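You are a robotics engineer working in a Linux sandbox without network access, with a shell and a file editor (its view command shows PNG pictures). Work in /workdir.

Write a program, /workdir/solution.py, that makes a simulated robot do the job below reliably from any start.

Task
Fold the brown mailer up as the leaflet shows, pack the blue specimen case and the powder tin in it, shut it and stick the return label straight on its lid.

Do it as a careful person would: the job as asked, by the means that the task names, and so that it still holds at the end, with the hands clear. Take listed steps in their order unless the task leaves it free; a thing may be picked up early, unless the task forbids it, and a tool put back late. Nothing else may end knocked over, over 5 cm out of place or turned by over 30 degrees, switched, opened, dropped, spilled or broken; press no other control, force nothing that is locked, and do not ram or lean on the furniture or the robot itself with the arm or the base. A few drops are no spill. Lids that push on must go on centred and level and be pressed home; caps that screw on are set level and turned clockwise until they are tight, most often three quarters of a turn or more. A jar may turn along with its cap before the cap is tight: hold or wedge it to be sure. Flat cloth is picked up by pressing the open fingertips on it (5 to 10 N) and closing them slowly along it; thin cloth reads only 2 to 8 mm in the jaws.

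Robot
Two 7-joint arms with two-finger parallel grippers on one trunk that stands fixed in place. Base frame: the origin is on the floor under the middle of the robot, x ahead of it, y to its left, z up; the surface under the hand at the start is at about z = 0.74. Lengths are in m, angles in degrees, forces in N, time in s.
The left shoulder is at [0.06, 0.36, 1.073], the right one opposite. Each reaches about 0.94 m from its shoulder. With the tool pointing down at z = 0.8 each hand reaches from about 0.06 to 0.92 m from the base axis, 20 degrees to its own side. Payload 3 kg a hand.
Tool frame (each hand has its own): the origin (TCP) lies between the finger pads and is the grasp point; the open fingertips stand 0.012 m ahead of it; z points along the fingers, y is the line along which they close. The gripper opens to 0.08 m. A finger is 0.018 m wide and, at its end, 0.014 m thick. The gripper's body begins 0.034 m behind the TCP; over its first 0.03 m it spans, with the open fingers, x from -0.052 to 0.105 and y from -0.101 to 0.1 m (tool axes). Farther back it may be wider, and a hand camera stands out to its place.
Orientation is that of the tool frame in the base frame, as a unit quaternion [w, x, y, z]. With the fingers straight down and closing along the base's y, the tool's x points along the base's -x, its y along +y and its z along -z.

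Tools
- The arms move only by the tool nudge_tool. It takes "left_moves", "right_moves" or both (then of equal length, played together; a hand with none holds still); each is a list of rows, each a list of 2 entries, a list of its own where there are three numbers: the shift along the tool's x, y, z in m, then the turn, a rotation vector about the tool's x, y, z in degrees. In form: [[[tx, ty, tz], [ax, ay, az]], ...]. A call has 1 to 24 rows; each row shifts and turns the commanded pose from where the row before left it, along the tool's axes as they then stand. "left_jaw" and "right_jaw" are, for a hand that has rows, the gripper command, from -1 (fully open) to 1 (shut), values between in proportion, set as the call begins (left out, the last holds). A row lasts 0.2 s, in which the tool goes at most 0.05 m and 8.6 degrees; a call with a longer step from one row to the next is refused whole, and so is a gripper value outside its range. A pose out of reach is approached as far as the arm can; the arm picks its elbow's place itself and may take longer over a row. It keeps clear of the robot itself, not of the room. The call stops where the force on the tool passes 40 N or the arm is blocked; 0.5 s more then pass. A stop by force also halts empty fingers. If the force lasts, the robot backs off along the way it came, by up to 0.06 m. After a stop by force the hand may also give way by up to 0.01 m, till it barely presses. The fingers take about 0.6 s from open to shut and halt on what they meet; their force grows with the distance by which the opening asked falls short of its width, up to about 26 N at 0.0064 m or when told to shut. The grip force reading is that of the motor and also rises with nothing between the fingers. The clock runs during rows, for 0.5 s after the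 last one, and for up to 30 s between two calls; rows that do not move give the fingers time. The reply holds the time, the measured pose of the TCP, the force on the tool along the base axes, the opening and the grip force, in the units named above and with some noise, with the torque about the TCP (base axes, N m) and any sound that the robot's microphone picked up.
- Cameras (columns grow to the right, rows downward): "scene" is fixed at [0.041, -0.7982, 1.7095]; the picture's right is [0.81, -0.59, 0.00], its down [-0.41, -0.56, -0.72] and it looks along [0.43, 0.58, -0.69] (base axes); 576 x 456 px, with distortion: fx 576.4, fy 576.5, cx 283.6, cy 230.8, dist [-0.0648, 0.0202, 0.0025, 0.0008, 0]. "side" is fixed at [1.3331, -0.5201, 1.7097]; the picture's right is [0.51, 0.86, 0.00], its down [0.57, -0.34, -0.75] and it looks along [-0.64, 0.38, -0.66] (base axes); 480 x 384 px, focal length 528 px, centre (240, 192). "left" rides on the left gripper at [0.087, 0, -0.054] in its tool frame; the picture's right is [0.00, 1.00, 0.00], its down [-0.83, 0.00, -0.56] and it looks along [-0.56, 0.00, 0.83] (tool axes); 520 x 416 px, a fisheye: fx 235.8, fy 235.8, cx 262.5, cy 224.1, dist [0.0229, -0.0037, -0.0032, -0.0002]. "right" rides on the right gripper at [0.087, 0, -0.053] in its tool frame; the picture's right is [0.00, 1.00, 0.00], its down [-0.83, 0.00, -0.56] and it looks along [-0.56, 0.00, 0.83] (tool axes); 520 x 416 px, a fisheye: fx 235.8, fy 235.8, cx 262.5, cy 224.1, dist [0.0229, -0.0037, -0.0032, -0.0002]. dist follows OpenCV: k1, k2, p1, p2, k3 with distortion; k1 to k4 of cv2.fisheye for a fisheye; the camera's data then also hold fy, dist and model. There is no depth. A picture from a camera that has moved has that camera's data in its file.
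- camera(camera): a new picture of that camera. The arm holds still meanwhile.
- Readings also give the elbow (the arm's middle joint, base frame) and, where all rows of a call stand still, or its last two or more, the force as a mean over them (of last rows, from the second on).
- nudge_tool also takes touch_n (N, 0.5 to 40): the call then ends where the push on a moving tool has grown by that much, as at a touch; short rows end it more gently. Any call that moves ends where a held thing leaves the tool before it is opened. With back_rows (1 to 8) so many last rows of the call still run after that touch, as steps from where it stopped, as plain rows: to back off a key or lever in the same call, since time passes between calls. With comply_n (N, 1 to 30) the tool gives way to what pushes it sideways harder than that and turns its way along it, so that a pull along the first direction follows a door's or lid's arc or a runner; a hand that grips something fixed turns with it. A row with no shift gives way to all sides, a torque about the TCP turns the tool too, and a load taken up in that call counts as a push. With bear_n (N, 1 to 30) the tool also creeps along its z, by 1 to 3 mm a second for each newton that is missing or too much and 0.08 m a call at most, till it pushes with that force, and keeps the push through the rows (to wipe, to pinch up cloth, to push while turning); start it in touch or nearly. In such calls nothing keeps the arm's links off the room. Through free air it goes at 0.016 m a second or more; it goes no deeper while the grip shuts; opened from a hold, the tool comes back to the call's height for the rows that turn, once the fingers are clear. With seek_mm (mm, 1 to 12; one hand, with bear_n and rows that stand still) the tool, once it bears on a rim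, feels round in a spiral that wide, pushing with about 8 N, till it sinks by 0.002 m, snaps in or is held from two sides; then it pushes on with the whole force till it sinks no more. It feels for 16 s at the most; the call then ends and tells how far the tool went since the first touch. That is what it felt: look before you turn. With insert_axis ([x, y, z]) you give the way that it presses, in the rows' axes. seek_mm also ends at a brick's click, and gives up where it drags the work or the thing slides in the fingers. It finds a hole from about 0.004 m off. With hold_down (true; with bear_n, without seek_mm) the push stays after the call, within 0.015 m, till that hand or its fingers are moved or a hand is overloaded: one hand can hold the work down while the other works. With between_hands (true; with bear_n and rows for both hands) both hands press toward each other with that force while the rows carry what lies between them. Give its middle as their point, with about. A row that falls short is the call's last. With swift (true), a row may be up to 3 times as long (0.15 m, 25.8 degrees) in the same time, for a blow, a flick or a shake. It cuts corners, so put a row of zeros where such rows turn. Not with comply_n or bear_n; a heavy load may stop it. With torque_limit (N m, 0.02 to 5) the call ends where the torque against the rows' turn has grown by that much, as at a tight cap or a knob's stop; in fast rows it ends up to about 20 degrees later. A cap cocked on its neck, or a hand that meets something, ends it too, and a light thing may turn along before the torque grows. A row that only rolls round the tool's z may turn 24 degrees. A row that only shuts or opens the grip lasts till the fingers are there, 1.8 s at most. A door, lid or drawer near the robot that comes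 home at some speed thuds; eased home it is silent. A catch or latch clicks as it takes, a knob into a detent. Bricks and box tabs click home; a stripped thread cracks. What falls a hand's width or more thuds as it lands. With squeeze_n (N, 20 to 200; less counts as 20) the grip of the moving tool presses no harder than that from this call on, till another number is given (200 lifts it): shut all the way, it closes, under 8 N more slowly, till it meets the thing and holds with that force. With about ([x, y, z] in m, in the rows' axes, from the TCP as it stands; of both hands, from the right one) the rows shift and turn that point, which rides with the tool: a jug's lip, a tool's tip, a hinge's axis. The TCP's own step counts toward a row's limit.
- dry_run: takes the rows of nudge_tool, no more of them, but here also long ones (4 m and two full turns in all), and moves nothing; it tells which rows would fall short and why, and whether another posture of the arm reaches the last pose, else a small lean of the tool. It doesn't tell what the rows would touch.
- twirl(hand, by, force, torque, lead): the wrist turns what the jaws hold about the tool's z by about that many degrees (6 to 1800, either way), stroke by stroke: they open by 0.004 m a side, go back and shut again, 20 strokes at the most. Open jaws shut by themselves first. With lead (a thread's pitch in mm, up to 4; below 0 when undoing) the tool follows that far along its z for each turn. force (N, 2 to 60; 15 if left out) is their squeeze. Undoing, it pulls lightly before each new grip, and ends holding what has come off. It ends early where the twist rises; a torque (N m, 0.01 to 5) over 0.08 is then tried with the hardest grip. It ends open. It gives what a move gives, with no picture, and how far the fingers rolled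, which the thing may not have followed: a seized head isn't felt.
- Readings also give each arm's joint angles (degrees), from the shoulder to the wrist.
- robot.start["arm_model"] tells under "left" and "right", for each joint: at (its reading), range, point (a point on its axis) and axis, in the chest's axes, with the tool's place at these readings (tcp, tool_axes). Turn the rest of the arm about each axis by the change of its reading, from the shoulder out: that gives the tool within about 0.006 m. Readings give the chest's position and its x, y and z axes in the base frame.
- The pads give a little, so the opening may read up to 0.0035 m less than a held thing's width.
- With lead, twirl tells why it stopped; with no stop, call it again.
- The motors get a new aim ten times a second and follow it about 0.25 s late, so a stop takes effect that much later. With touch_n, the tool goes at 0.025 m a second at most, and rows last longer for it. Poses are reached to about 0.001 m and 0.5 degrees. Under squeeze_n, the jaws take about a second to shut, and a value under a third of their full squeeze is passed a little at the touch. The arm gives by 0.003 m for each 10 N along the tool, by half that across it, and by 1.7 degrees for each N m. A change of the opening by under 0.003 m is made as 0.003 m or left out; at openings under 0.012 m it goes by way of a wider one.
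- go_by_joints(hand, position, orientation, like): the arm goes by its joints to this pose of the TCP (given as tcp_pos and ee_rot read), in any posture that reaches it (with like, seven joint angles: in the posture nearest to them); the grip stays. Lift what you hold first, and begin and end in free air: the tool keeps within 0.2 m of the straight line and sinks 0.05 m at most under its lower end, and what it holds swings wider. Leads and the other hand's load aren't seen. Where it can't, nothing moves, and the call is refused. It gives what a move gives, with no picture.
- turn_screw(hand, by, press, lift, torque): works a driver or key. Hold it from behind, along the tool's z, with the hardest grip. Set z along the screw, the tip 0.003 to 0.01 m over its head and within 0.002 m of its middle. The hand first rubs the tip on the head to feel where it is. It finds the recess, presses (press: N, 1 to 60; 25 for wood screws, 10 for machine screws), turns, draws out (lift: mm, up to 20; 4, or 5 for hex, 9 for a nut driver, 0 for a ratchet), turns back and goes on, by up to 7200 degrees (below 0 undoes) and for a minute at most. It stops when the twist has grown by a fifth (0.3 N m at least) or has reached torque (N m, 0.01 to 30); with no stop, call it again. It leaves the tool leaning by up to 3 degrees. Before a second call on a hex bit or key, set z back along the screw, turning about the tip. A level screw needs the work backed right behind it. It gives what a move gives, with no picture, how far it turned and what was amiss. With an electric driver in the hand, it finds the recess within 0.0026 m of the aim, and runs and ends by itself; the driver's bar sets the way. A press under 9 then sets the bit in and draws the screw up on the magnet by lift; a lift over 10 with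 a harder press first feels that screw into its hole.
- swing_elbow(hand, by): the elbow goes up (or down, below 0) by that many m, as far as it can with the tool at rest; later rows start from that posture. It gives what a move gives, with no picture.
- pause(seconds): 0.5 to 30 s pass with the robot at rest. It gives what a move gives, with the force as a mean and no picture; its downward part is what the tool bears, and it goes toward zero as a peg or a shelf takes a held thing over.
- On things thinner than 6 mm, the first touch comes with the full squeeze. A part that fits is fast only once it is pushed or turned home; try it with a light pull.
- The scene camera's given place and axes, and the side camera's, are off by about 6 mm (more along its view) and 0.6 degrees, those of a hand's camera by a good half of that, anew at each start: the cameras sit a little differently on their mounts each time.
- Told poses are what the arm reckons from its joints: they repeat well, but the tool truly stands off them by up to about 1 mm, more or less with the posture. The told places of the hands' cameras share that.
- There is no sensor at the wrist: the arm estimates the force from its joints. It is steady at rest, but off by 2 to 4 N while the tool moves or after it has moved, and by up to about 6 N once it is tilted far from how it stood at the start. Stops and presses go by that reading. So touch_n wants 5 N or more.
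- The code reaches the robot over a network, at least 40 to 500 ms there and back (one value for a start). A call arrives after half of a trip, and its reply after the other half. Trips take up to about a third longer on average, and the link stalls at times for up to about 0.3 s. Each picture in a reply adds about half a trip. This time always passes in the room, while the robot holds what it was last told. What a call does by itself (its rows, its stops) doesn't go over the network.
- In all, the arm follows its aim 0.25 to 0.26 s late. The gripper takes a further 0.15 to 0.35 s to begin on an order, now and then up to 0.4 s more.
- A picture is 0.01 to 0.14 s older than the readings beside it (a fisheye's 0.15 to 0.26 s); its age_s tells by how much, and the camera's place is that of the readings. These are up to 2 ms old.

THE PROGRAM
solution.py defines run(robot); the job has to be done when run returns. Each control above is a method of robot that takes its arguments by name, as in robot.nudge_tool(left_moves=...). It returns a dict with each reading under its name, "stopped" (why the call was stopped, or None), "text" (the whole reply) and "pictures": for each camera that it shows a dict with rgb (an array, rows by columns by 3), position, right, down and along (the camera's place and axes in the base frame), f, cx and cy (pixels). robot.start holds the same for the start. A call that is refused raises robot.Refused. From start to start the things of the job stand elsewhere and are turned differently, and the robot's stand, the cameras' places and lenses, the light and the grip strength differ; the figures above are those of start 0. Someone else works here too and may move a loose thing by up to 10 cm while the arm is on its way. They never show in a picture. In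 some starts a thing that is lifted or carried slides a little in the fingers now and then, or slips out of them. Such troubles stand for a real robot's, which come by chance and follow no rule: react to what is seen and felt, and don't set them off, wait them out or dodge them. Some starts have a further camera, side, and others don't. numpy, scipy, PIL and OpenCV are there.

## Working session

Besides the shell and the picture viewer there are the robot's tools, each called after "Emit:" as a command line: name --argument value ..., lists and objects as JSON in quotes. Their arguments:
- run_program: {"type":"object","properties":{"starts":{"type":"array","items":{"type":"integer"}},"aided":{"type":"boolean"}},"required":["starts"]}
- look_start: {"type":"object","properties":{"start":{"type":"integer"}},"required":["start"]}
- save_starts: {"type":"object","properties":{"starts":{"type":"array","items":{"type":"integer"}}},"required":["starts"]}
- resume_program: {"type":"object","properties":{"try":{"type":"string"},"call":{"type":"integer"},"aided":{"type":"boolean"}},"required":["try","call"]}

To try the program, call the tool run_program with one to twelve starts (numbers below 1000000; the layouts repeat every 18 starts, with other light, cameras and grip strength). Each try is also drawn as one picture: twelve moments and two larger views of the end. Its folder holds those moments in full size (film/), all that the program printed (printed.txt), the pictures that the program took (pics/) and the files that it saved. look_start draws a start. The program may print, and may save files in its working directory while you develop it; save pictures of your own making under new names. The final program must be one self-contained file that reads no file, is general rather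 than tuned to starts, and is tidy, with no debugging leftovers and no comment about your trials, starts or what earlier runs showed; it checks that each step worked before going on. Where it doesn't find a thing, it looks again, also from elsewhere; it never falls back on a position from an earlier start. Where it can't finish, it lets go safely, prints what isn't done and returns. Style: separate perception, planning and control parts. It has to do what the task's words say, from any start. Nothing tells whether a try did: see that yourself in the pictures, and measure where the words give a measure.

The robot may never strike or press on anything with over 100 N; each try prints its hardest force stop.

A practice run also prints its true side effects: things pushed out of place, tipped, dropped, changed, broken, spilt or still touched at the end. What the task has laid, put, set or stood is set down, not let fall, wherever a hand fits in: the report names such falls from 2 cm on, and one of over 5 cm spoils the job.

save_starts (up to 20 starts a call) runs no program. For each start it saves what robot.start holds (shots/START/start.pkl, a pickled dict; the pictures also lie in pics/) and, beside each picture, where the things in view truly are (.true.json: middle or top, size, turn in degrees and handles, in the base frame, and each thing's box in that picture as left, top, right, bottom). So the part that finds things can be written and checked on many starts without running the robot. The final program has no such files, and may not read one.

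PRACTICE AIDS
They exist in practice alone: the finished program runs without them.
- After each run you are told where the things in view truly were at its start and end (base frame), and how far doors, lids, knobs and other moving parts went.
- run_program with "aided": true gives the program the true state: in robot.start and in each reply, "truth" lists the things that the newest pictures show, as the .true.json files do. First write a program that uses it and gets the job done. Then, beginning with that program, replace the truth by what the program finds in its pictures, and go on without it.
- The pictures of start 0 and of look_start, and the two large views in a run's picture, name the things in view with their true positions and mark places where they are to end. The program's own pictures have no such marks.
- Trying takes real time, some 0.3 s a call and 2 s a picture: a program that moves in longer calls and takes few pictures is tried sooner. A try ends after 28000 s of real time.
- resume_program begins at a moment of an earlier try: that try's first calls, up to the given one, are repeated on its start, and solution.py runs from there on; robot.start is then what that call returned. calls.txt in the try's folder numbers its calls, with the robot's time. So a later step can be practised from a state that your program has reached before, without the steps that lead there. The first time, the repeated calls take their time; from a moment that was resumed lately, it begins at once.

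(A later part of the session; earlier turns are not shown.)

```bash
cd /workdir && cat dev/p_ctl.py dev/p_plan.py
```

```text
# Control

STIFFNESS = 2.4  # N for each mm that a hand is commanded into the work
STILL = [[[0, 0, 0], [0, 0, 0]]]


class Arm:
    """The joints of an arm, as the robot describes them."""

    def __init__(self, start, side):
        self.model = {key: np.array(value, float) for key, value in start['arm_model'][SIDES[side]].items()}
        self.chest = np.array(start['chest position']), np.array(start['chest axes']).T

    def tool_pose(self, joints):
        model = self.model
        origin, axes = self.chest
        spins = Rotation.from_rotvec(model['axis'] * (joints - model['at'])[:, None], degrees=True).as_matrix()
        for point, spin in zip(model['point'], spins):
            origin, axes = origin + axes @ (point - spin @ point), axes @ spin
        return origin + axes @ model['tcp'], axes @ model['tool_axes']

    def posture(self, pose, twist):
        """Joint angles that reach the pose with the elbow up and the upper arm twisted outward by `twist`."""
        def misses(joints):
            place, axes = self.tool_pose(joints)
            return np.r_[4 * (place - pose[0]), (axes - pose[1]).ravel(), 0.1 * math.radians(joints[2] - twist)]

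        low, high = (self.model['range'] + (8, -8)).T
        low[5] = 8
        return min((optimize.least_squares(misses, (0, 10, twist, 120, 0, 60, roll), bounds=(low, high), max_nfev=40)
                    for roll in (-140, -45, 50)), key=lambda fit: fit.cost).x


class Hand:
    """Moves one arm. While it is `loaded`, its commanded pose `aim` lies deeper than the measured one."""

    def __init__(self, rig, side):
        self.rig, self.side = rig, side
        self.name = SIDES[side]
        self.arm = Arm(rig.last, side)
        self.mount = np.zeros(6)
        self.aim, self.loaded = None, False
        self.least_width = 0
        self.taken_from = None

    def reading(self, key):
        return self.rig.last[f'{self.name}_{key}']

    @property
    def pose(self):
        w, x, y, z = self.reading('ee_rot')
        return np.array(self.reading('tcp_pos')), Rotation.from_quat([x, y, z, w]).as_matrix()

    @property
    def tip(self):
        place, axes = self.pose
        return place + axes[:, 2] * TIP / 1000

    @property
    def width(self):
        return self.reading('gripper_width') * 1000

    @property
    def force(self):
        return np.array(self.reading('ft_force'))

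    @property
    def start(self):
        """Where the next rows begin."""
        return self.aim if self.loaded and self.aim else self.pose

    def lean_and_yaw(self, axes):
        """Splits an attitude so that going between two never winds the wrist past its end."""
        lean = Rotation.align_vectors([-axes[:, 2]], [(0, 0, 1)])[0]
        flat = lean.inv().as_matrix() @ axes @ DOWN
        yaw = math.atan2(flat[1, 0], flat[0, 0])
        if self.side == LEFT and yaw > 0.75 * math.pi:
            yaw -= 2 * math.pi
        return np.append(lean.as_rotvec(), yaw)

    def rows(self, way, speed):
        place, axes = self.start
        rows, legs = [], []
        for leg, (goal, goal_axes) in enumerate(way):
            first, last = self.lean_and_yaw(axes), self.lean_and_yaw(goal_axes)
            count = max(1, math.ceil(np.linalg.norm(goal - place) * 5000 / speed))
            while True:
                steps = np.linspace(first, last, count + 1)
                turns = (Rotation.from_rotvec(steps[:, :3]) * Rotation.from_rotvec(steps[:, 3:] * (0, 0, 1))
                         * Rotation.from_matrix(DOWN))
                spins = (turns[:-1].inv() * turns[1:]).as_rotvec(degrees=True)
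                if np.linalg.norm(spins, axis=1).max() < 8.5:
                    break
                count += 1
            shifts = turns[:-1].inv().apply((goal - place) / count)
            rows += np.stack([shifts, spins], axis=1).tolist()
            legs += [leg] * count
            place, axes = goal, goal_axes
        return rows, legs

    def nudge(self, rows, opening=None, **options):
        """Plays the rows and gives why they were stopped, if they were."""
        if opening is not None:
            options[f'{self.name}_jaw'] = 1 - opening / 40
            self.least_width = 0
        return self.rig.call('nudge_tool', **{f'{self.name}_moves': rows}, **options)['stopped']

    def play(self, way, speed, options):
        rows, legs = self.rows(way, speed)
        self.aim = None
        for first in range(0, len(rows), 24):
            stop = self.nudge(rows[first:first + 24], **options)
            if stop and 'touch_n' in options and 'as much as' in stop:
                return True
            if stop and 'left the tool' in stop:
                row = first + int(re.search(r'row (\d+)', stop)[1]) - 1
                return self.play(way[legs[row]:], speed, options)
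            if stop:
                raise Trouble(f'the {self.name} hand was {stop}')
        return False

    def move(self, *way, speed=230, unload=False, **options):
        """Goes through the poses at up to `speed` mm/s; tells whether a touch ended the move."""
        if self.play(way, speed, options):
            return True
        self.loaded = self.loaded and not unload
        if not self.loaded and self.miss(way[-1]) > 6:
            self.play(way[-1:], min(speed, 80), {})
        if self.miss(way[-1]) > (15 if self.loaded else 6):
            raise Trouble(f'the {self.name} hand fell {self.miss(way[-1]):.0f} mm short')
        self.aim = way[-1]
        return False

    def push(self, *way, **options):
        """Moves along the way as far as the work lets it."""
        try:
            self.move(*way, **options)
        except Trouble:
            self.aim = None

    def fly(self, pose, twist=0):
        """Goes through free air by the joints, which gives the arm a known posture."""
        x, y, z, w = Rotation.from_matrix(pose[1]).as_quat()
        self.aim, self.loaded = None, False
        try:
            self.rig.call('go_by_joints', hand=self.name, position=pose[0].tolist(), orientation=[w, x, y, z],
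                          like=self.arm.posture(pose, twist).tolist())
        except Trouble:
            self.move(pose)

    def miss(self, goal):
        return np.linalg.norm(self.pose[0] - goal[0]) * 1000

    def shifted(self, shift):
        place, axes = self.start
        return place + np.array(shift) / 1000, axes

    def backed(self, distance):
        return self.shifted(-distance * self.start[1][:, 2])

    def raised(self, z):
        """The present pose with the TCP at least z mm over the table."""
        return self.shifted((0, 0, max(5, z - (self.start[0][2] - TABLE) * 1000)))

    def view(self):
        self.rig.wait(0.5)
        picture = self.rig.call('camera', camera=self.name)['pictures'][self.name]
        return View(picture, self.pose, self.side, self.mount)

    def jaws(self, opening, **options):
        self.nudge(STILL * 3, opening, **options)

    def grip(self, least, most):
        """Shuts the jaws on something of this thickness; from then on its loss is noticed."""
        self.jaws(0)
        if not least < self.width < most:
            raise Trouble(f'the {self.name} hand closed to {self.width:.1f} mm, not to {least} to {most} mm')
        self.loaded, self.least_width = True, least

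    def bear(self, force, rows=STILL * 10, axis=None):
        """Pushes with that force along the tool, or along an axis of the base frame, while it plays the rows."""
        axis = self.pose[1][:, 2] if axis is None else np.array(axis)
        if not self.nudge(rows, bear_n=force, insert_axis=(axis @ self.pose[1]).tolist()):
            self.aim, self.loaded = (self.pose[0] + axis * force / STIFFNESS / 1000, self.pose[1]), True

    def press(self, force, reach=16):
        """Feels its way down and stays pressing with about that force."""
        if not self.move(self.shifted((0, 0, -reach)), speed=15, touch_n=6):
            raise Trouble(f'the {self.name} hand felt nothing under it')
        self.loaded = True
        self.move(self.shifted((0, 0, (4 - force) / STIFFNESS)), speed=20)


class Rig:
    """The robot with its two hands and its latest readings."""

    def __init__(self, robot):
        self.robot = robot
        self.last = dict(robot.start)
        self.hand = {side: Hand(self, side) for side in SIDES}

    def call(self, tool, **arguments):
        try:
            reply = getattr(self.robot, tool)(**arguments)
        except self.robot.Refused as refusal:
            raise Trouble(f'{tool} was refused: {refusal}') from refusal
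        self.last.update(reply)
        for hand in self.hand.values():
            if reply['stopped']:
                hand.aim = None
            if hand.least_width and hand.width < hand.least_width:
                hand.aim, hand.least_width, hand.taken_from = None, 0, None
                raise Trouble(f'the {hand.name} hand lost what it held')
        return reply

    def wait(self, seconds):
        self.call('pause', seconds=seconds)


# Planning. These functions only compute poses; a pose is the TCP's place and the tool's axes in the base frame.

def swung(box, pose, u, by):
    """A pose turned about the crease at u; above 0 it goes toward the lid."""
    spin = box.axes @ turn('y', by) @ box.axes.T
    hinge = box.point(u, 0, MID)
    return hinge + spin @ (pose[0] - hinge), spin @ pose[1]


def carried(pose, old, new, count=3):
    """The way of a pose that rides with a frame from old to new."""
    frames = [Frame(*place) for place in np.linspace((old.x, old.y, old.yaw), (new.x, new.y, new.yaw), count + 1)[1:]]
    return [(frame.points(old.local(pose[0])), frame.axes @ old.axes.T @ pose[1]) for frame in frames]


def home(site, side, axes=None):
    """Where a hand waits beside the mailer."""
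    return site.pose(90, 245 * side, 180, attitude(0, 0, -90 * side) if axes is None else axes)


def viewpoint(x, y, z, yaw):
    return Frame(x, y).pose(0, 0, z, attitude(0, 0, yaw), (-15, 0, TIP))


def choose_site(edge, case, tin, label):
    """The place at the table's edge that is midway between the feeder and the things to be packed."""
    y = (label.moved(-16, 60).y + min(case.y - 42, tin.y + 40)) / 2 + 5
    return edge.moved(max(50, 448 - edge.x), y)


def front_wall_overhangs(box, edge, site):
    """Whether a finger fits under the front wall, clear of the table and of the robot."""
    u, v, _ = edge.local(box.point(-88, -55))
    return max(-60, 340 - edge.x) < u < -4 and abs(v + 55 - site.y) < 35 and abs(box.yaw - site.yaw) < 12


def drag_way(held, box, edge, site):
    """Sideways first, then to the edge; it aims beyond that, because the fingertips slip on the blank."""
    brink = edge.moved(min(62, site.x - edge.x), site.y)
    aside = Frame(box.x, brink.y, box.yaw)
    goal = Frame(brink.x + 0.15 * (brink.x - box.x), brink.y, brink.yaw + 0.35 * (brink.yaw - box.yaw))
    way = carried(held, box, aside, 1)
    return way + carried(way[0], aside, goal, 5)


def overhang_grip(box, u=0, z=0):
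    """The grip on the front wall, which lifts it by 35 degrees as the jaws shut."""
    return box.pose(u - HALF - 45 * cos(35), -55, z + MID + 45 * sin(35), attitude(-55, 0, 90), (0, 0, 0))


def flip_way(box, held, first, last):
    """Tips the base over the back crease; past 60 degrees the front wall bends back to keep the hand high."""
    return [swung(box, swung(box, (held[0] + box.axes[:, 0] * 0.005 * min(1, a / 60), held[1]), -HALF, min(0, 60 - a)), HALF, a)
            for a in sweep(first, last, 6)]


def front_push_way(box, first, last):
    """The fingers rise with the front wall's top edge till it is upright, and then lean on its face."""
    places = [(WALL * cos(a), 80 * sin(a) - 30) if a < 90 else (50 * cos(a), MID + 50 * sin(a) - 2 * cos(a))
              for a in sweep(first, last, 6)]
    return [box.pose(-HALF - 2 - out, -30, z, DOWN, (-9, 0, TIP)) for out, z in places]


def front_grip(box, side, lean, v, z, tilt):
    """The grip on the upright front wall, z up from its crease."""
    return box.pose(-HALF - z * sin(tilt), v * side, z, attitude(-tilt, lean * side, -90 * side), (0, 0, 0))


def ear_pose(box, side, end, fold, z, radius=38, gap=0):
    """One finger of the open hand on the outer face of the front (end -1) or back (end 1) ear."""
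    off = MID + gap
    u = end * (HALF + (4 if end > 0 else 2) - radius * sin(fold) + off * cos(fold))
    v = side * (EAR_V + radius * cos(fold) + off * sin(fold))
    finger = 40 + 12 * np.clip((fold - 70 if end > 0 else 110 - fold) / 40, 0, 1)
    return box.pose(u, v, z, attitude(0, 38 * side, 90 * side), (9, -side * finger, TIP))


def front_ear_way(box, side, first, last):
    return [ear_pose(box, side, -1, a, 35 + 0.3 * max(0, a - 90)) for a in sweep(first, last, 10)]


def tuck_pose(box, side, fold, z=26, gap=0):
    """One finger on the back ear, with the hand turned so that it can follow it far in under the lid."""
    off = MID + gap
    return box.pose(65 - 38 * sin(fold) + off * cos(fold), side * (EAR_V + 38 * cos(fold) + off * sin(fold)), z,
                    attitude(-10, 0, 0), (9 * np.clip((90 - fold) / 25, -1, 1), -side * 56, TIP))


def lift_pose(box, side, v, z):
    """One finger under the side panel; the camera passes in front of the panel."""
    return box.pose(-36, v * side, z, attitude(0, 45 * side, 90 * side), (9, -side * 47, TIP))


def lift_way(box, side, *arcs):
    """Along arcs about the side crease, each given as (radius, first angle, last angle)."""
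    return [lift_pose(box, side, SIDE + radius * cos(a) + MID * sin(a), radius * sin(a))
            for radius, first, last in arcs for a in sweep(first, last, 10)]


def level_pose(box, side, u, v, z):
    """The hand lies level and reaches in from the side, with the lower edge of its fingers at z."""
    return box.pose(u, v * side, z, attitude(0.5, 86 * side, 90 * side), (-9.2, 0, TIP))


def back_ear_corner(lean):
    """The point on the back ear's top edge that the bracing finger bears on, as the back wall leans back."""
    return np.array([HALF + 60 * sin(lean) - 23 * cos(lean), 0, MID + 60 * cos(lean) + 23 * sin(lean)])


def roll_pose(box, side, v, z, lean, opening):
    """The outer finger's tip at (v, z), with the jaws across the side wall."""
    return box.pose(-12 - max(0, v - 130) / 10, v * side, z, attitude(0, lean * side), (0, side * opening / 2, TIP))


def item_grip(box, name, item):
    """The frame in which a thing is gripped. Near the mailer the hand is turned so that its body stays clear."""
    if name == 'case':
        return item.moved(-9, 0)
    return Frame(item.x, item.y, 0 if box.local(item.origin)[1] > 215 else -90)


def carry_way(box, grip, v):
    """Keeps the thing low over the table till it has to cross the side wall."""
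    return [grip.pose(0, 0, 35), box.pose(-20, 240, 40), box.pose(-20, 215, 85), box.pose(-15, v, 85), box.pose(-7, v, 60)]


def wing_pose(box, side, fold, gap=0):
    """One finger behind a wing of the upright lid."""
    off = MID + gap
    finger = 39 - 14 * np.clip((fold - 75) / 30, 0, 1)
    return box.pose(HALF - 42 * sin(fold) + off * cos(fold), side * (WING_V + 42 * cos(fold) + off * sin(fold)), 120,
                    attitude(0, 72 * side, 90 * side), (0, side * finger, TIP))


def flap_pose(box, fold, radius=38, gap=0):
    """One finger behind the flap of the upright lid."""
    off = MID + gap
    return box.pose(HALF - radius * sin(fold) + off * cos(fold), 76, TOP + LID + radius * cos(fold) + off * sin(fold),
                    DOWN, (9 * np.clip((90 - fold) / 15, -1, 1), 0, TIP))


def straddle_pose(box, lid, flap, lean, lift=0):
    """One fingertip on the lid and the other on the flap, which holds both at these angles."""
    def along(angle):
        return np.array([-sin(angle), cos(angle)])

    across = STRADDLE * np.array([-cos(lean), sin(lean)])
    crease = (HALF, TOP) + LID * along(lid)
    on_lid, on_flap = crease + MID * along(lid - 90), crease + MID * along(lid + flap - 90)
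    back, _ = np.linalg.solve(np.column_stack([along(lid), along(lid + flap)]), across + on_lid - on_flap)
    u, z = on_lid - back * along(lid) + across / 2 + lift * along(-lean)
    return box.pose(u, -10, z, attitude(lean, 0, 90))


def shut_way(box):
    """Brings the lid down while it bends the flap so far that it passes inside the front wall."""
    keys = [(-5, 74, 33), (20, 72, 24), (35, 92, 6), (45, 112, -8), (58, 116, -16), (68, 112, -20)]
    return [straddle_pose(box, *keys[0], 25)] + [straddle_pose(box, *key) for first, last in zip(keys, keys[1:])
                                                 for key in np.linspace(first, last, 4)[1:]]


def lid_pose(box, lid, lean=0):
    """The hind fingertip on the lid."""
    return box.pose(HALF - 62 * sin(lid) + MID * cos(lid), -10, TOP + 62 * cos(lid) + MID * sin(lid),
                    attitude(lean, 0, 90), (0, -STRADDLE / 2, TIP))


def label_attitude(label):
    """Tool axes for pinching the label's free end, turned aside so far as the right wrist needs it."""
    bearing = math.degrees(math.atan2(label.y + 360, label.x - 60))
    return attitude(-55, 0, 90) @ turn('y', np.clip(label.yaw - bearing + 24, 0, 42))


def label_pose(frame, axes, u, z):
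    return frame.pose(u, 0, z, axes, (-9, 0, TIP))


def lay_way(box, axes):
    """Sets the hanging label's far end on the lid and lowers its near end about that."""
    return [label_pose(box, axes, 41.5 - 63 * cos(a), 65 + 63 * sin(a)) for a in sweep(53, 14)]
```

```bash
cd /workdir && cat dev/p_geo.py dev/p_see.py; cat b.sh fin.sh lg.sh
```

```text
"""Folds the mailer, packs the case and the tin in it, shuts it and sticks the label on its lid."""
import math
import re

import cv2
import numpy as np
from scipy import ndimage, optimize
from scipy.spatial.transform import Rotation

# Geometry. Places on the table are in mm, angles in degrees.

TABLE = 0.74
LEFT, RIGHT = 1, -1
SIDES = {LEFT: 'left', RIGHT: 'right'}
TIP = 12.2
DOWN = np.array([[-1., 0, 0], [0, 1, 0], [0, 0, -1]])


class Trouble(Exception):
    """A step did not work."""


def sin(degrees):
    return math.sin(math.radians(degrees))


def cos(degrees):
    return math.cos(math.radians(degrees))


def turn(axis, degrees):
    c, s = cos(degrees), sin(degrees)
    return np.array({'x': [[1, 0, 0], [0, c, -s], [0, s, c]],
                     'y': [[c, 0, s], [0, 1, 0], [-s, 0, c]],
                     'z': [[c, -s, 0], [s, c, 0], [0, 0, 1]]}[axis])


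def sweep(first, last, step=8.0):
    return np.linspace(first, last, int(abs(last - first) / step) + 2)


def attitude(lean_u=0.0, lean_v=0.0, yaw=0.0):
    """Tool axes with the wrist leaning toward +u and +v; at yaw 0 the camera is on the -u side."""
    return turn('y', lean_u) @ turn('x', -lean_v) @ turn('z', yaw) @ DOWN


class Frame:
    """A frame over the table: u ahead, v to the left, z up; `slope` tips u downward."""

    def __init__(self, x, y, yaw=0.0, z=0.0, slope=0.0):
        self.x, self.y, self.yaw = x, y, yaw
        self.origin = np.array([x, y, z]) / 1000 + (0, 0, TABLE)
        self.axes = turn('z', yaw) @ turn('y', slope)

    def points(self, local):
        return self.origin + np.asarray(local) @ self.axes.T / 1000

    def point(self, u, v, z=0.0):
        return self.points((u, v, z))

    def local(self, point):
        return (np.asarray(point) - self.origin) @ self.axes * 1000

    def moved(self, u, v, yaw=0.0):
        x, y, _ = ROOM.local(self.point(u, v))
        return Frame(x, y, self.yaw + yaw)

    def pose(self, u, v, z, axes=DOWN, at=(0, 0, TIP)):
        """The tool pose that puts the tool's point `at` on (u, v, z)."""
        axes = self.axes @ axes
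        return self.point(u, v, z) - axes @ np.array(at) / 1000, axes


ROOM = Frame(0, 0)

# The mailer's frame lies under the middle of its base, with u toward the lid of the flat blank.
HALF, WALL, SIDE, EAR_V, WING_V, LID = 51.5, 62.8, 88.3, 85.0, 76.8, 100.0
MID = 1.5
TOP = WALL + MID
STRADDLE = 44


def rectangle(u0, u1, v0, v1):
    return [(u0, v0), (u1, v0), (u1, v1), (u0, v1)]


# name: (outline of the top, its height, the turns it may lie at)
THINGS = {'case': (rectangle(-38, 38, -24, 24), 18, range(-180, 0, 4)),
          'tin': ([(24 * cos(a), 24 * sin(a)) for a in range(0, 360, 15)], 18, [0]),
          'label': (rectangle(-40, 40, -30, 30), 75.5, range(-60, 61, 4))}


def mailer_panels():
    """name: (parent, hinge axis, hinge place, sense of folding, outline in the flat blank)"""
    back, top = HALF + WALL, HALF + WALL + LID
    ear = np.array([(55.5, EAR_V), (113.5, EAR_V), (111.5, 108), (99, 132), (60, 132), (55.5, 128)])
    wing = np.array([(118, WING_V), (120, 88), (126, 100), (136, 112), (149, 123), (161, 131), (191, 131), (208, WING_V)])
    panels = {'base': (None, 'x', 0, 0, rectangle(-HALF, HALF, -SIDE, SIDE)),
              'front wall': ('base', 'y', -HALF, 1, rectangle(-back, -HALF, -EAR_V, EAR_V)),
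              'back wall': ('base', 'y', HALF, -1, rectangle(HALF, back, -EAR_V, EAR_V)),
              'lid': ('back wall', 'y', back, -1, rectangle(back, top, -77.5, 77.5)),
              'flap': ('lid', 'y', top, -1, [(top, -71), (255, -71), (268, -58), (268, 58), (255, 71), (top, 71)])}
    for side, name in SIDES.items():
        inner = np.array([(-49, 158.1), (49, 158.1), (46.5, 219.3), (-46.5, 219.3)])
        for part, parent, hinge, outline in (
                ('front ear', 'front wall', EAR_V, ear * (-1, 1)),
                ('back ear', 'back wall', EAR_V, ear),
                ('wing', 'lid', WING_V, wing),
                ('outer wall', 'base', SIDE, rectangle(-53, 53, SIDE, 151.4)),
                ('wall top', f'{name} outer wall', 151.4, rectangle(-49, 49, 151.4, 158.1)),
                ('inner wall', f'{name} wall top', 158.1, inner)):
            panels[f'{name} {part}'] = (parent, 'x', side * hinge, side, np.array(outline) * (1, side))
    return panels


PANELS = mailer_panels()
FOLDS = list(PANELS)[1:]
SLABS = {name: np.array([(u, v, z) for u, v in panel[4] for z in (0, 2 * MID)]) for name, panel in PANELS.items()}


def side_folds(side, *angles):
    return {f'{SIDES[side]} {part}': angle for part, angle in zip(('outer wall', 'wall top', 'inner wall'), angles)}


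def mailer_corners(state):
    """The corners of each panel in the base frame, for a state of x, y, yaw and fold angles."""
    box = Frame(state['x'], state['y'], state['yaw'])
    placed = {None: (box.axes / 1000, box.origin)}
    corners = []
    for name, (parent, axis, place, sense, _) in PANELS.items():
        axes, origin = placed[parent]
        hinge = np.array((0, place, MID) if axis == 'x' else (place, 0, MID))
        folded = axes @ turn(axis, sense * state.get(name, 0))
        placed[name] = folded, origin + (axes - folded) @ hinge
        corners.append(SLABS[name] @ folded.T + placed[name][1])
    return corners


# Perception

class View:
    """A hand camera's picture. `mount` is how far the camera sits off its told place and axes."""

    def __init__(self, picture, hand_pose, side, mount):
        self.picture, self.side, self.mount = picture, side, mount
        self.told = np.array(picture['position']), np.array([picture[key] for key in ('right', 'down', 'along')])
        self.colour = np.log(cv2.GaussianBlur(picture['rgb'].astype(np.float32), (0, 0), 0.8) + 10)
        rays = self.pixel_rays()
        self.clear = self.clear_of_hand(rays, *hand_pose)
        self.outside = self.card_distance(rays)

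    def camera(self, mount=None):
        mount = self.mount if mount is None else mount
        place, axes = self.told
        return place + mount[:3] @ axes / 1000, cv2.Rodrigues(np.radians(mount[3:]))[0] @ axes

    def bent(self, angle):
        return angle * (1 + sum(k * angle ** (2 * n + 2) for n, k in enumerate(self.picture['dist'])))

    def project(self, points, mount=None):
        place, axes = self.camera(mount)
        x, y, z = np.moveaxis((points - place) @ axes.T, -1, 0)
        radius = np.hypot(x, y) + 1e-9
        scale = self.bent(np.arctan2(radius, z)) / radius
        lens = self.picture
        return np.stack([lens['cx'] + lens['f'] * x * scale, lens['cy'] + lens['fy'] * y * scale], axis=-1)

    def pixel_rays(self):
        lens = self.picture
        rows, columns = np.indices(lens['rgb'].shape[:2])
        x, y = (columns - lens['cx']) / lens['f'], (rows - lens['cy']) / lens['fy']
        radius = np.hypot(x, y) + 1e-9
        angles = np.linspace(0, 1.3, 100)
        angle = np.interp(radius, self.bent(angles), angles)
        return np.dstack([x * np.sin(angle) / radius, y * np.sin(angle) / radius, np.cos(angle)]) @ self.told[1]

    def clear_of_hand(self, rays, tcp, tool):
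        """The pixels inside the lens's circle that the open hand does not cover."""
        eye, along = (self.told[0] - tcp) @ tool * 1000, rays @ tool
        _, y, z = np.moveaxis(eye + along * ((12 - eye[0]) / np.minimum(along[..., :1], -1e-6)), -1, 0)
        covered = (z < -27) | ((z < 19) & (abs(y) > 24) & (abs(y) < 90))
        return ~covered & (rays @ self.told[1][2] > cos(61))

    def card_distance(self, rays):
        """For each pixel, how many pixels it lies outside the brown card; below 0 inside."""
        red, green, blue = np.moveaxis(self.colour, -1, 0)
        brown = red - green - 0.15 * (green - blue)
        eye = self.told[0]
        x, y, _ = np.moveaxis(eye + rays * (TABLE - eye[2]) / np.minimum(rays[..., 2:], -1e-6), -1, 0)
        table = self.clear & (x > 0.38) & (x < 0.8) & (abs(y) < 0.6)
        table &= green > np.percentile(green[table], 80) - 0.4
        brown -= np.percentile(brown[table], 25)
        card = cv2.resize(brown, None, fx=2, fy=2, interpolation=cv2.INTER_LINEAR) > 0.052
        card = cv2.morphologyEx(card.astype(np.uint8), cv2.MORPH_CLOSE, np.ones((3, 3), np.uint8))
        card = cv2.morphologyEx(card, cv2.MORPH_OPEN, cv2.getStructuringElement(cv2.MORPH_ELLIPSE, (9, 9)))
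        outside, inside = (cv2.distanceTransform(mask, cv2.DIST_L2, 5) for mask in (1 - card, card))
        return cv2.resize((outside - inside + card - 0.5) / 2, None, fx=0.5, fy=0.5, interpolation=cv2.INTER_AREA)

    def sees(self, points):
        columns, rows = np.moveaxis(self.project(points), -1, 0)
        return ndimage.map_coordinates(self.clear, [rows, columns], order=0)

    def off_card(self, points, mount=None):
        columns, rows = np.moveaxis(self.project(points, mount), -1, 0)
        return ndimage.map_coordinates(self.outside, [rows, columns], order=1, mode='nearest')

    def colours(self, points):
        return cv2.remap(self.colour, self.project(points).astype(np.float32), None, cv2.INTER_LINEAR)


def grid(frame, u_range, v_range, step):
    """Points over a frame's plane, as a picture whose rows run along u and columns along v."""
    u, v = np.meshgrid(np.arange(*u_range, step), np.arange(*v_range, step), indexing='ij')
    return frame.points(np.dstack([u, v, 0 * u]))


def best_match(field, templates):
    """(score, row, column, key) of the template's middle where it suits the field best."""
    results = []
    for key, template in templates.items():
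        rows, columns = (size // 2 for size in template.shape[:2])
        padded = cv2.copyMakeBorder(field.astype(np.float32), rows, rows, columns, columns, cv2.BORDER_CONSTANT)
        _, score, _, (column, row) = cv2.minMaxLoc(cv2.matchTemplate(padded, template.astype(np.float32), cv2.TM_CCORR))
        results.append((score, row, column, key))
    return max(results)


def search_blank(views):
    """The rough state of the flat blank, wherever it lies within reach."""
    step, reach = 5, 60
    u_range, v_range = (250, 830), (-500, 560)
    points = grid(Frame(0, 0, z=2), u_range, v_range, step)
    field = np.clip(sum(np.where(view.sees(points), -np.sign(view.off_card(points)), 0) for view in views), -1, 1)
    templates = {}
    for yaw in range(-90, 91, 3):
        shape = np.zeros((2 * reach + 1, 2 * reach + 1), np.uint8)
        for corners in mailer_corners({'x': 0, 'y': 0, 'yaw': yaw}):
            cv2.fillConvexPoly(shape, np.int32(np.round(corners[::2, 1::-1] * 1000 / step + reach)), 1)
        templates[yaw] = (2.0 * shape - cv2.dilate(shape, np.ones((11, 11), np.uint8))) / shape.sum()
    _, row, column, yaw = best_match(field, templates)
    return {'x': u_range[0] + step * row, 'y': v_range[0] + step * column, 'yaw': yaw}


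def silhouette(view, corners):
    """Points on the visible outline of the panels, as weights on all their corners."""
    eye = view.camera()[0]
    everything = np.vstack(corners)
    ahead = everything.mean(axis=0) - eye
    axes = Rotation.align_vectors([(0, 0, 1)], [ahead])[0].as_matrix()
    seen = (everything - eye) @ axes.T
    flat = seen[:, :2] / np.maximum(seen[:, 2:], 0.01)
    hulls, weights, probes, first = [], [], [], 0
    for panel in corners:
        ring = first + cv2.convexHull(flat[first:first + len(panel)].astype(np.float32), returnPoints=False)[:, 0]
        first += len(panel)
        along = flat[np.roll(ring, -1)] - flat[ring]
        outward = along[:, ::-1] * (1, -1) / (np.linalg.norm(along, axis=1, keepdims=True) + 1e-12)
        hulls.append((outward, np.sum(outward * flat[ring], axis=1)))
        for a, b, normal in zip(ring, np.roll(ring, -1), outward):
            count = round(np.linalg.norm(flat[a] - flat[b]) / 0.022)
            for t in (np.arange(count) + 0.5) / max(count, 1):
                weight = np.zeros(len(everything))
                weight[[a, b]] = 1 - t, t
                point = weight @ seen
                weights.append(weight)
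                probes.append([point[:2] / point[2] + normal * out for out in (0.002, 0.016)])
    weights, probes = np.array(weights), np.array(probes)
    hidden = np.any([np.all(probes @ outward.T < offset, axis=-1) for outward, offset in hulls], axis=(0, 2))
    return weights[~hidden & view.sees(weights @ everything)]


def search_mailer(view, state, count=3):
    """The states, shifted and turned from this one, whose outline lies best on the card's edge."""
    shifts = grid(ROOM, (-120, 121), (-120, 121), 8).reshape(-1, 1, 3) - ROOM.origin
    results = []
    for yaw in state['yaw'] + np.arange(-36, 37, 4):
        corners = mailer_corners({**state, 'yaw': yaw})
        points = silhouette(view, corners) @ np.vstack(corners) + shifts
        costs = np.where(view.sees(points), np.minimum(abs(view.off_card(points)), 12), 8).mean(axis=1)
        dx, dy, _ = shifts[costs.argmin(), 0] * 1000
        results.append((costs.min(), state['x'] + dx, state['y'] + dy, yaw))
    return [{**state, 'x': x, 'y': y, 'yaw': yaw} for _, x, y, yaw in sorted(results)[:count]]


def fit_mailer(views, guess, spread, calibrate=False):
    """Fits the mailer's outline to the card in the views.

    `spread` names what may change, with the size of its doubt. With `calibrate` the cameras' mounts are fitted too.
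    Gives the state and the share of the outline that lies on an edge of the card.
    """
    names = list(spread)
    sides = sorted({view.side for view in views}) if calibrate else []
    prior = np.array([guess.get(name, 0) for name in names] + [0] * 6 * len(sides) + [0], float)
    doubt = np.array([spread[name] for name in names] + [3, 3, 6, 0.4, 0.4, 0.4] * len(sides) + [0.3], float)

    def unpacked(values):
        return {**guess, **dict(zip(names, values))}, dict(zip(sides, values[len(names):-1].reshape(-1, 6)))

    def misses(values, outlines):
        state, mounts = unpacked(values)
        corners = np.vstack(mailer_corners(state))
        return np.concatenate([view.off_card(outline @ corners, mounts.get(view.side))
                               for view, outline in zip(views, outlines)]) - values[-1]

    values = prior.copy()
    for scale in (10, 6, 3, 2, 1, 0.7):
        corners = mailer_corners(unpacked(values)[0])
        outlines = [silhouette(view, corners) for view in views]
        for _ in range(3):
            miss = misses(values, outlines)
            slopes = np.column_stack([(misses(values + nudge, outlines) - miss) / 0.05 for nudge in np.diag(doubt * 0.05)])
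            weighted = slopes.T * 0.3 / (scale ** 2 + miss ** 2)
            values -= doubt * np.linalg.solve(weighted @ slopes + np.eye(len(values)), weighted @ miss + (values - prior) / doubt)
    return *unpacked(values), np.mean(abs(misses(values, outlines)) < 1.5)


def mismatch(views, state):
    """In how many pixels the card differs from the mailer in this state."""
    count = 0
    for view in views:
        drawn = np.zeros(view.clear.shape, np.uint8)
        for corners in mailer_corners(state):
            pixels = view.project((corners[:, None] + corners).reshape(-1, 3) / 2)
            cv2.fillConvexPoly(drawn, cv2.convexHull(np.int32(pixels.round())), 1)
        count += np.count_nonzero((drawn != (view.outside < 0)) & view.clear)
    return count


def search_folds(views, state, names):
    """The state with those of the named folds set anew that plainly stand at another angle."""
    for name in names:
        cost, angle = min((mismatch(views, {**state, name: angle}), angle) for angle in range(1, 120, 12))
        if cost < mismatch(views, state) - 300 * len(views):
            state = {**state, name: angle}
    return state


def find_mailer(views, guess, in_doubt=()):
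    """The state of the mailer and how well it agrees with the views; it may have been moved since the guess."""
    def fit(state):
        return fit_mailer(views, state, {**{name: 10 for name in PANELS if state.get(name)}, 'x': 15, 'y': 15, 'yaw': 6})[::2]

    fits = [fit(guess)]
    if fits[0][1] < 0.75:
        fits += [fit(state) for state in search_mailer(views[-1], guess)]
    state, agreement = max(fits, key=lambda result: result[1])
    refolded = search_folds(views, state, in_doubt)
    return (state, agreement) if refolded is state else fit(refolded)


def find_table_edge(views):
    """A frame on the table's near edge, with u pointing onto the table; None if the edge is not in view."""
    marks = []
    for view in views:
        points = grid(ROOM, (220, 480), (-500, 500), 2)
        light = cv2.blur(view.colours(points)[..., 0], (5, 1))
        steps = np.where(view.sees(points[2:]) & view.sees(points[:-2]), light[2:] - light[:-2], 0)
        marks += [ROOM.local(points[row + 1, column])[:2] for column, row in enumerate(steps.argmax(axis=0))
                  if steps[row, column] > 0.12]
    x, y = np.reshape(marks, (-1, 2)).T
    lines = [(abs(x - slope * y - offset) < 3) for slope in np.arange(-0.2, 0.2, 0.01) for offset in range(220, 480, 2)]
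    on_line = max(lines, key=np.count_nonzero)
    if np.count_nonzero(on_line) < 100:
        return None
    slope, offset = np.polyfit(y[on_line], x[on_line], 1)
    return Frame(offset, 0, -math.degrees(math.atan(slope)))


def edge_directions(view, points):
    """How each edge runs in the picture at these points, as a doubled angle, so that light and shade don't matter."""
    colours = view.colours(points)
    green = colours[..., 1:2]
    colours = cv2.GaussianBlur(np.dstack([green, 1.5 * (colours[..., 2:] - green)]), (0, 0), 0.8)
    rise = np.gradient(colours, axis=0) + 1j * np.gradient(colours, axis=1)
    doubled = np.sum(rise ** 2, axis=2) / (np.sum(abs(rise) ** 2, axis=2) + 0.012 ** 2) * view.sees(points)
    return np.dstack([doubled.real, doubled.imag])


def outline_template(outline, yaw, step):
    corners = np.array(outline) @ turn('z', yaw)[:2, :2].T / step
    reach = int(abs(corners).max()) + 3
    template = np.zeros((2 * reach + 1, 2 * reach + 1), complex)
    count = 0
    for a, b in zip(corners, np.roll(corners, -1, axis=0)):
        along = complex(*(b - a))
        for place in np.linspace(a, b, round(3 * abs(along)), endpoint=False) + reach:
            (row, column), (down, right) = place.astype(int), place % 1
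            template[row:row + 2, column:column + 2] -= np.outer((1 - down, down), (1 - right, right)) * (along / abs(along)) ** 2
            count += 1
    return np.dstack([template.real, template.imag]) / count


def find_outline(views, outline, plane, u_range, v_range, yaws, step=1.0):
    """(score, u, v, yaw) of a flat outline in the plane of a frame; the score is 1 if all of it shows clearly."""
    margin = np.linalg.norm(outline, axis=1).max() + 4
    u_range, v_range = ((low - margin, high + margin) for low, high in (u_range, v_range))
    points = grid(plane, u_range, v_range, step)
    templates = {yaw: outline_template(outline, yaw, step) for yaw in yaws}
    score, row, column, yaw = max(best_match(edge_directions(view, points), templates) for view in views)
    return score, u_range[0] + step * row, v_range[0] + step * column, yaw


def find_thing(views, name, around, reach):
    """The frame of the case, the tin or the label within `reach` (along x, y) of a place; None if it doesn't show."""
    outline, height, yaws = THINGS[name]
    plane = Frame(*around, z=height)
    score, u, v, yaw = find_outline(views, outline, plane, *[(-r, r) for r in reach], yaws, 2)
    fine = np.arange(-3, 4) + yaw if len(yaws) > 1 else yaws
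    _, u, v, yaw = find_outline(views, outline, plane, (u - 4, u + 4), (v - 4, v + 4), fine)
    return Frame(around[0] + u, around[1] + v, yaw) if score > 0.74 else None


def find_label(view, box, u, z, slope):
    """(u, v, yaw) of the label from where it should be over the mailer; None if it doesn't show there."""
    place = box.moved(u, 0)
    plane = Frame(place.x, place.y, place.yaw, z, slope)
    score, *offset = find_outline([view], THINGS['label'][0], plane, (-25, 25), (-25, 25), range(-25, 26))
    return offset if score > 0.6 else None
#!/bin/bash
# b.sh 'a:b;step' [RUN STEP] : aided build; with RUN STEP the job state after that step of that run is restored (prints the call to resume from)
cd /workdir
D=None
if [ -n "$2" ]; then D=$(grep "^$3 " runs/$2*/states.txt | tail -1 | cut -d' ' -f2-); echo "$D" | grep -o "'n': [0-9]*"; fi
(cat dev/p_geo.py dev/p_see.py dev/p_plan.py dev/p_ctl.py dev/p_job.py dev/aid.py dev/exp.py; cat <<EOT


def run(robot):
    j=Job(robot); D=$D
    if D: _undump(j,D)
    try:
        for i,s in _steps("""$1"""):
            print('==',i,s)
            if '=' in s and '(' not in s.split('=')[0]: exec(s)
            else: eval('j.'+s+('' if '(' in s else '()'))
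            open('states.txt','a').write('%d %s\n'%(i,_dump(j)))
    except Exception as e:
        import traceback; print(traceback.format_exc()[-700:] if not isinstance(e,Trouble) else '')
        j.mark('trouble'); print('TROUBLE',e,j.rig.last['left_joint angles'],j.rig.last['right_joint angles']); _b.print('TROUBLE',i,s,str(e)[:100])
EOT
) > solution.py
#!/bin/bash
# final single file without marks
cd /workdir
cat dev/p_geo.py dev/p_see.py dev/p_plan.py dev/p_ctl.py dev/p_job.py | python3 -c "
import sys,re
s=sys.stdin.read()
s=re.sub(r'; self\.(mark|seen)\(.*','',s)
s=re.sub(r'^ *self\.(mark|seen)\(.*\n','',s,flags=re.M)
sys.stdout.write(s)" > ${1:-solution.py}
python3 -m py_compile ${1:-solution.py} && wc ${1:-solution.py}
#!/bin/bash
# lg.sh RUN START FROMSTEP TOSTEP
awk -v a=$3 -v b=$4 '/^== /{on=($2>=a && $2<=b)} on' /workdir/runs/$1_start$2/log.txt | grep -v "stops so far\|mounts\|^$" | sed -e 's/tilt //' -e 's/ (the readings are.*//' -e 's/  */ /g' -e 's/hand out of reach, approached as far as the arm can//' | cut -c1-${5:-170}
```

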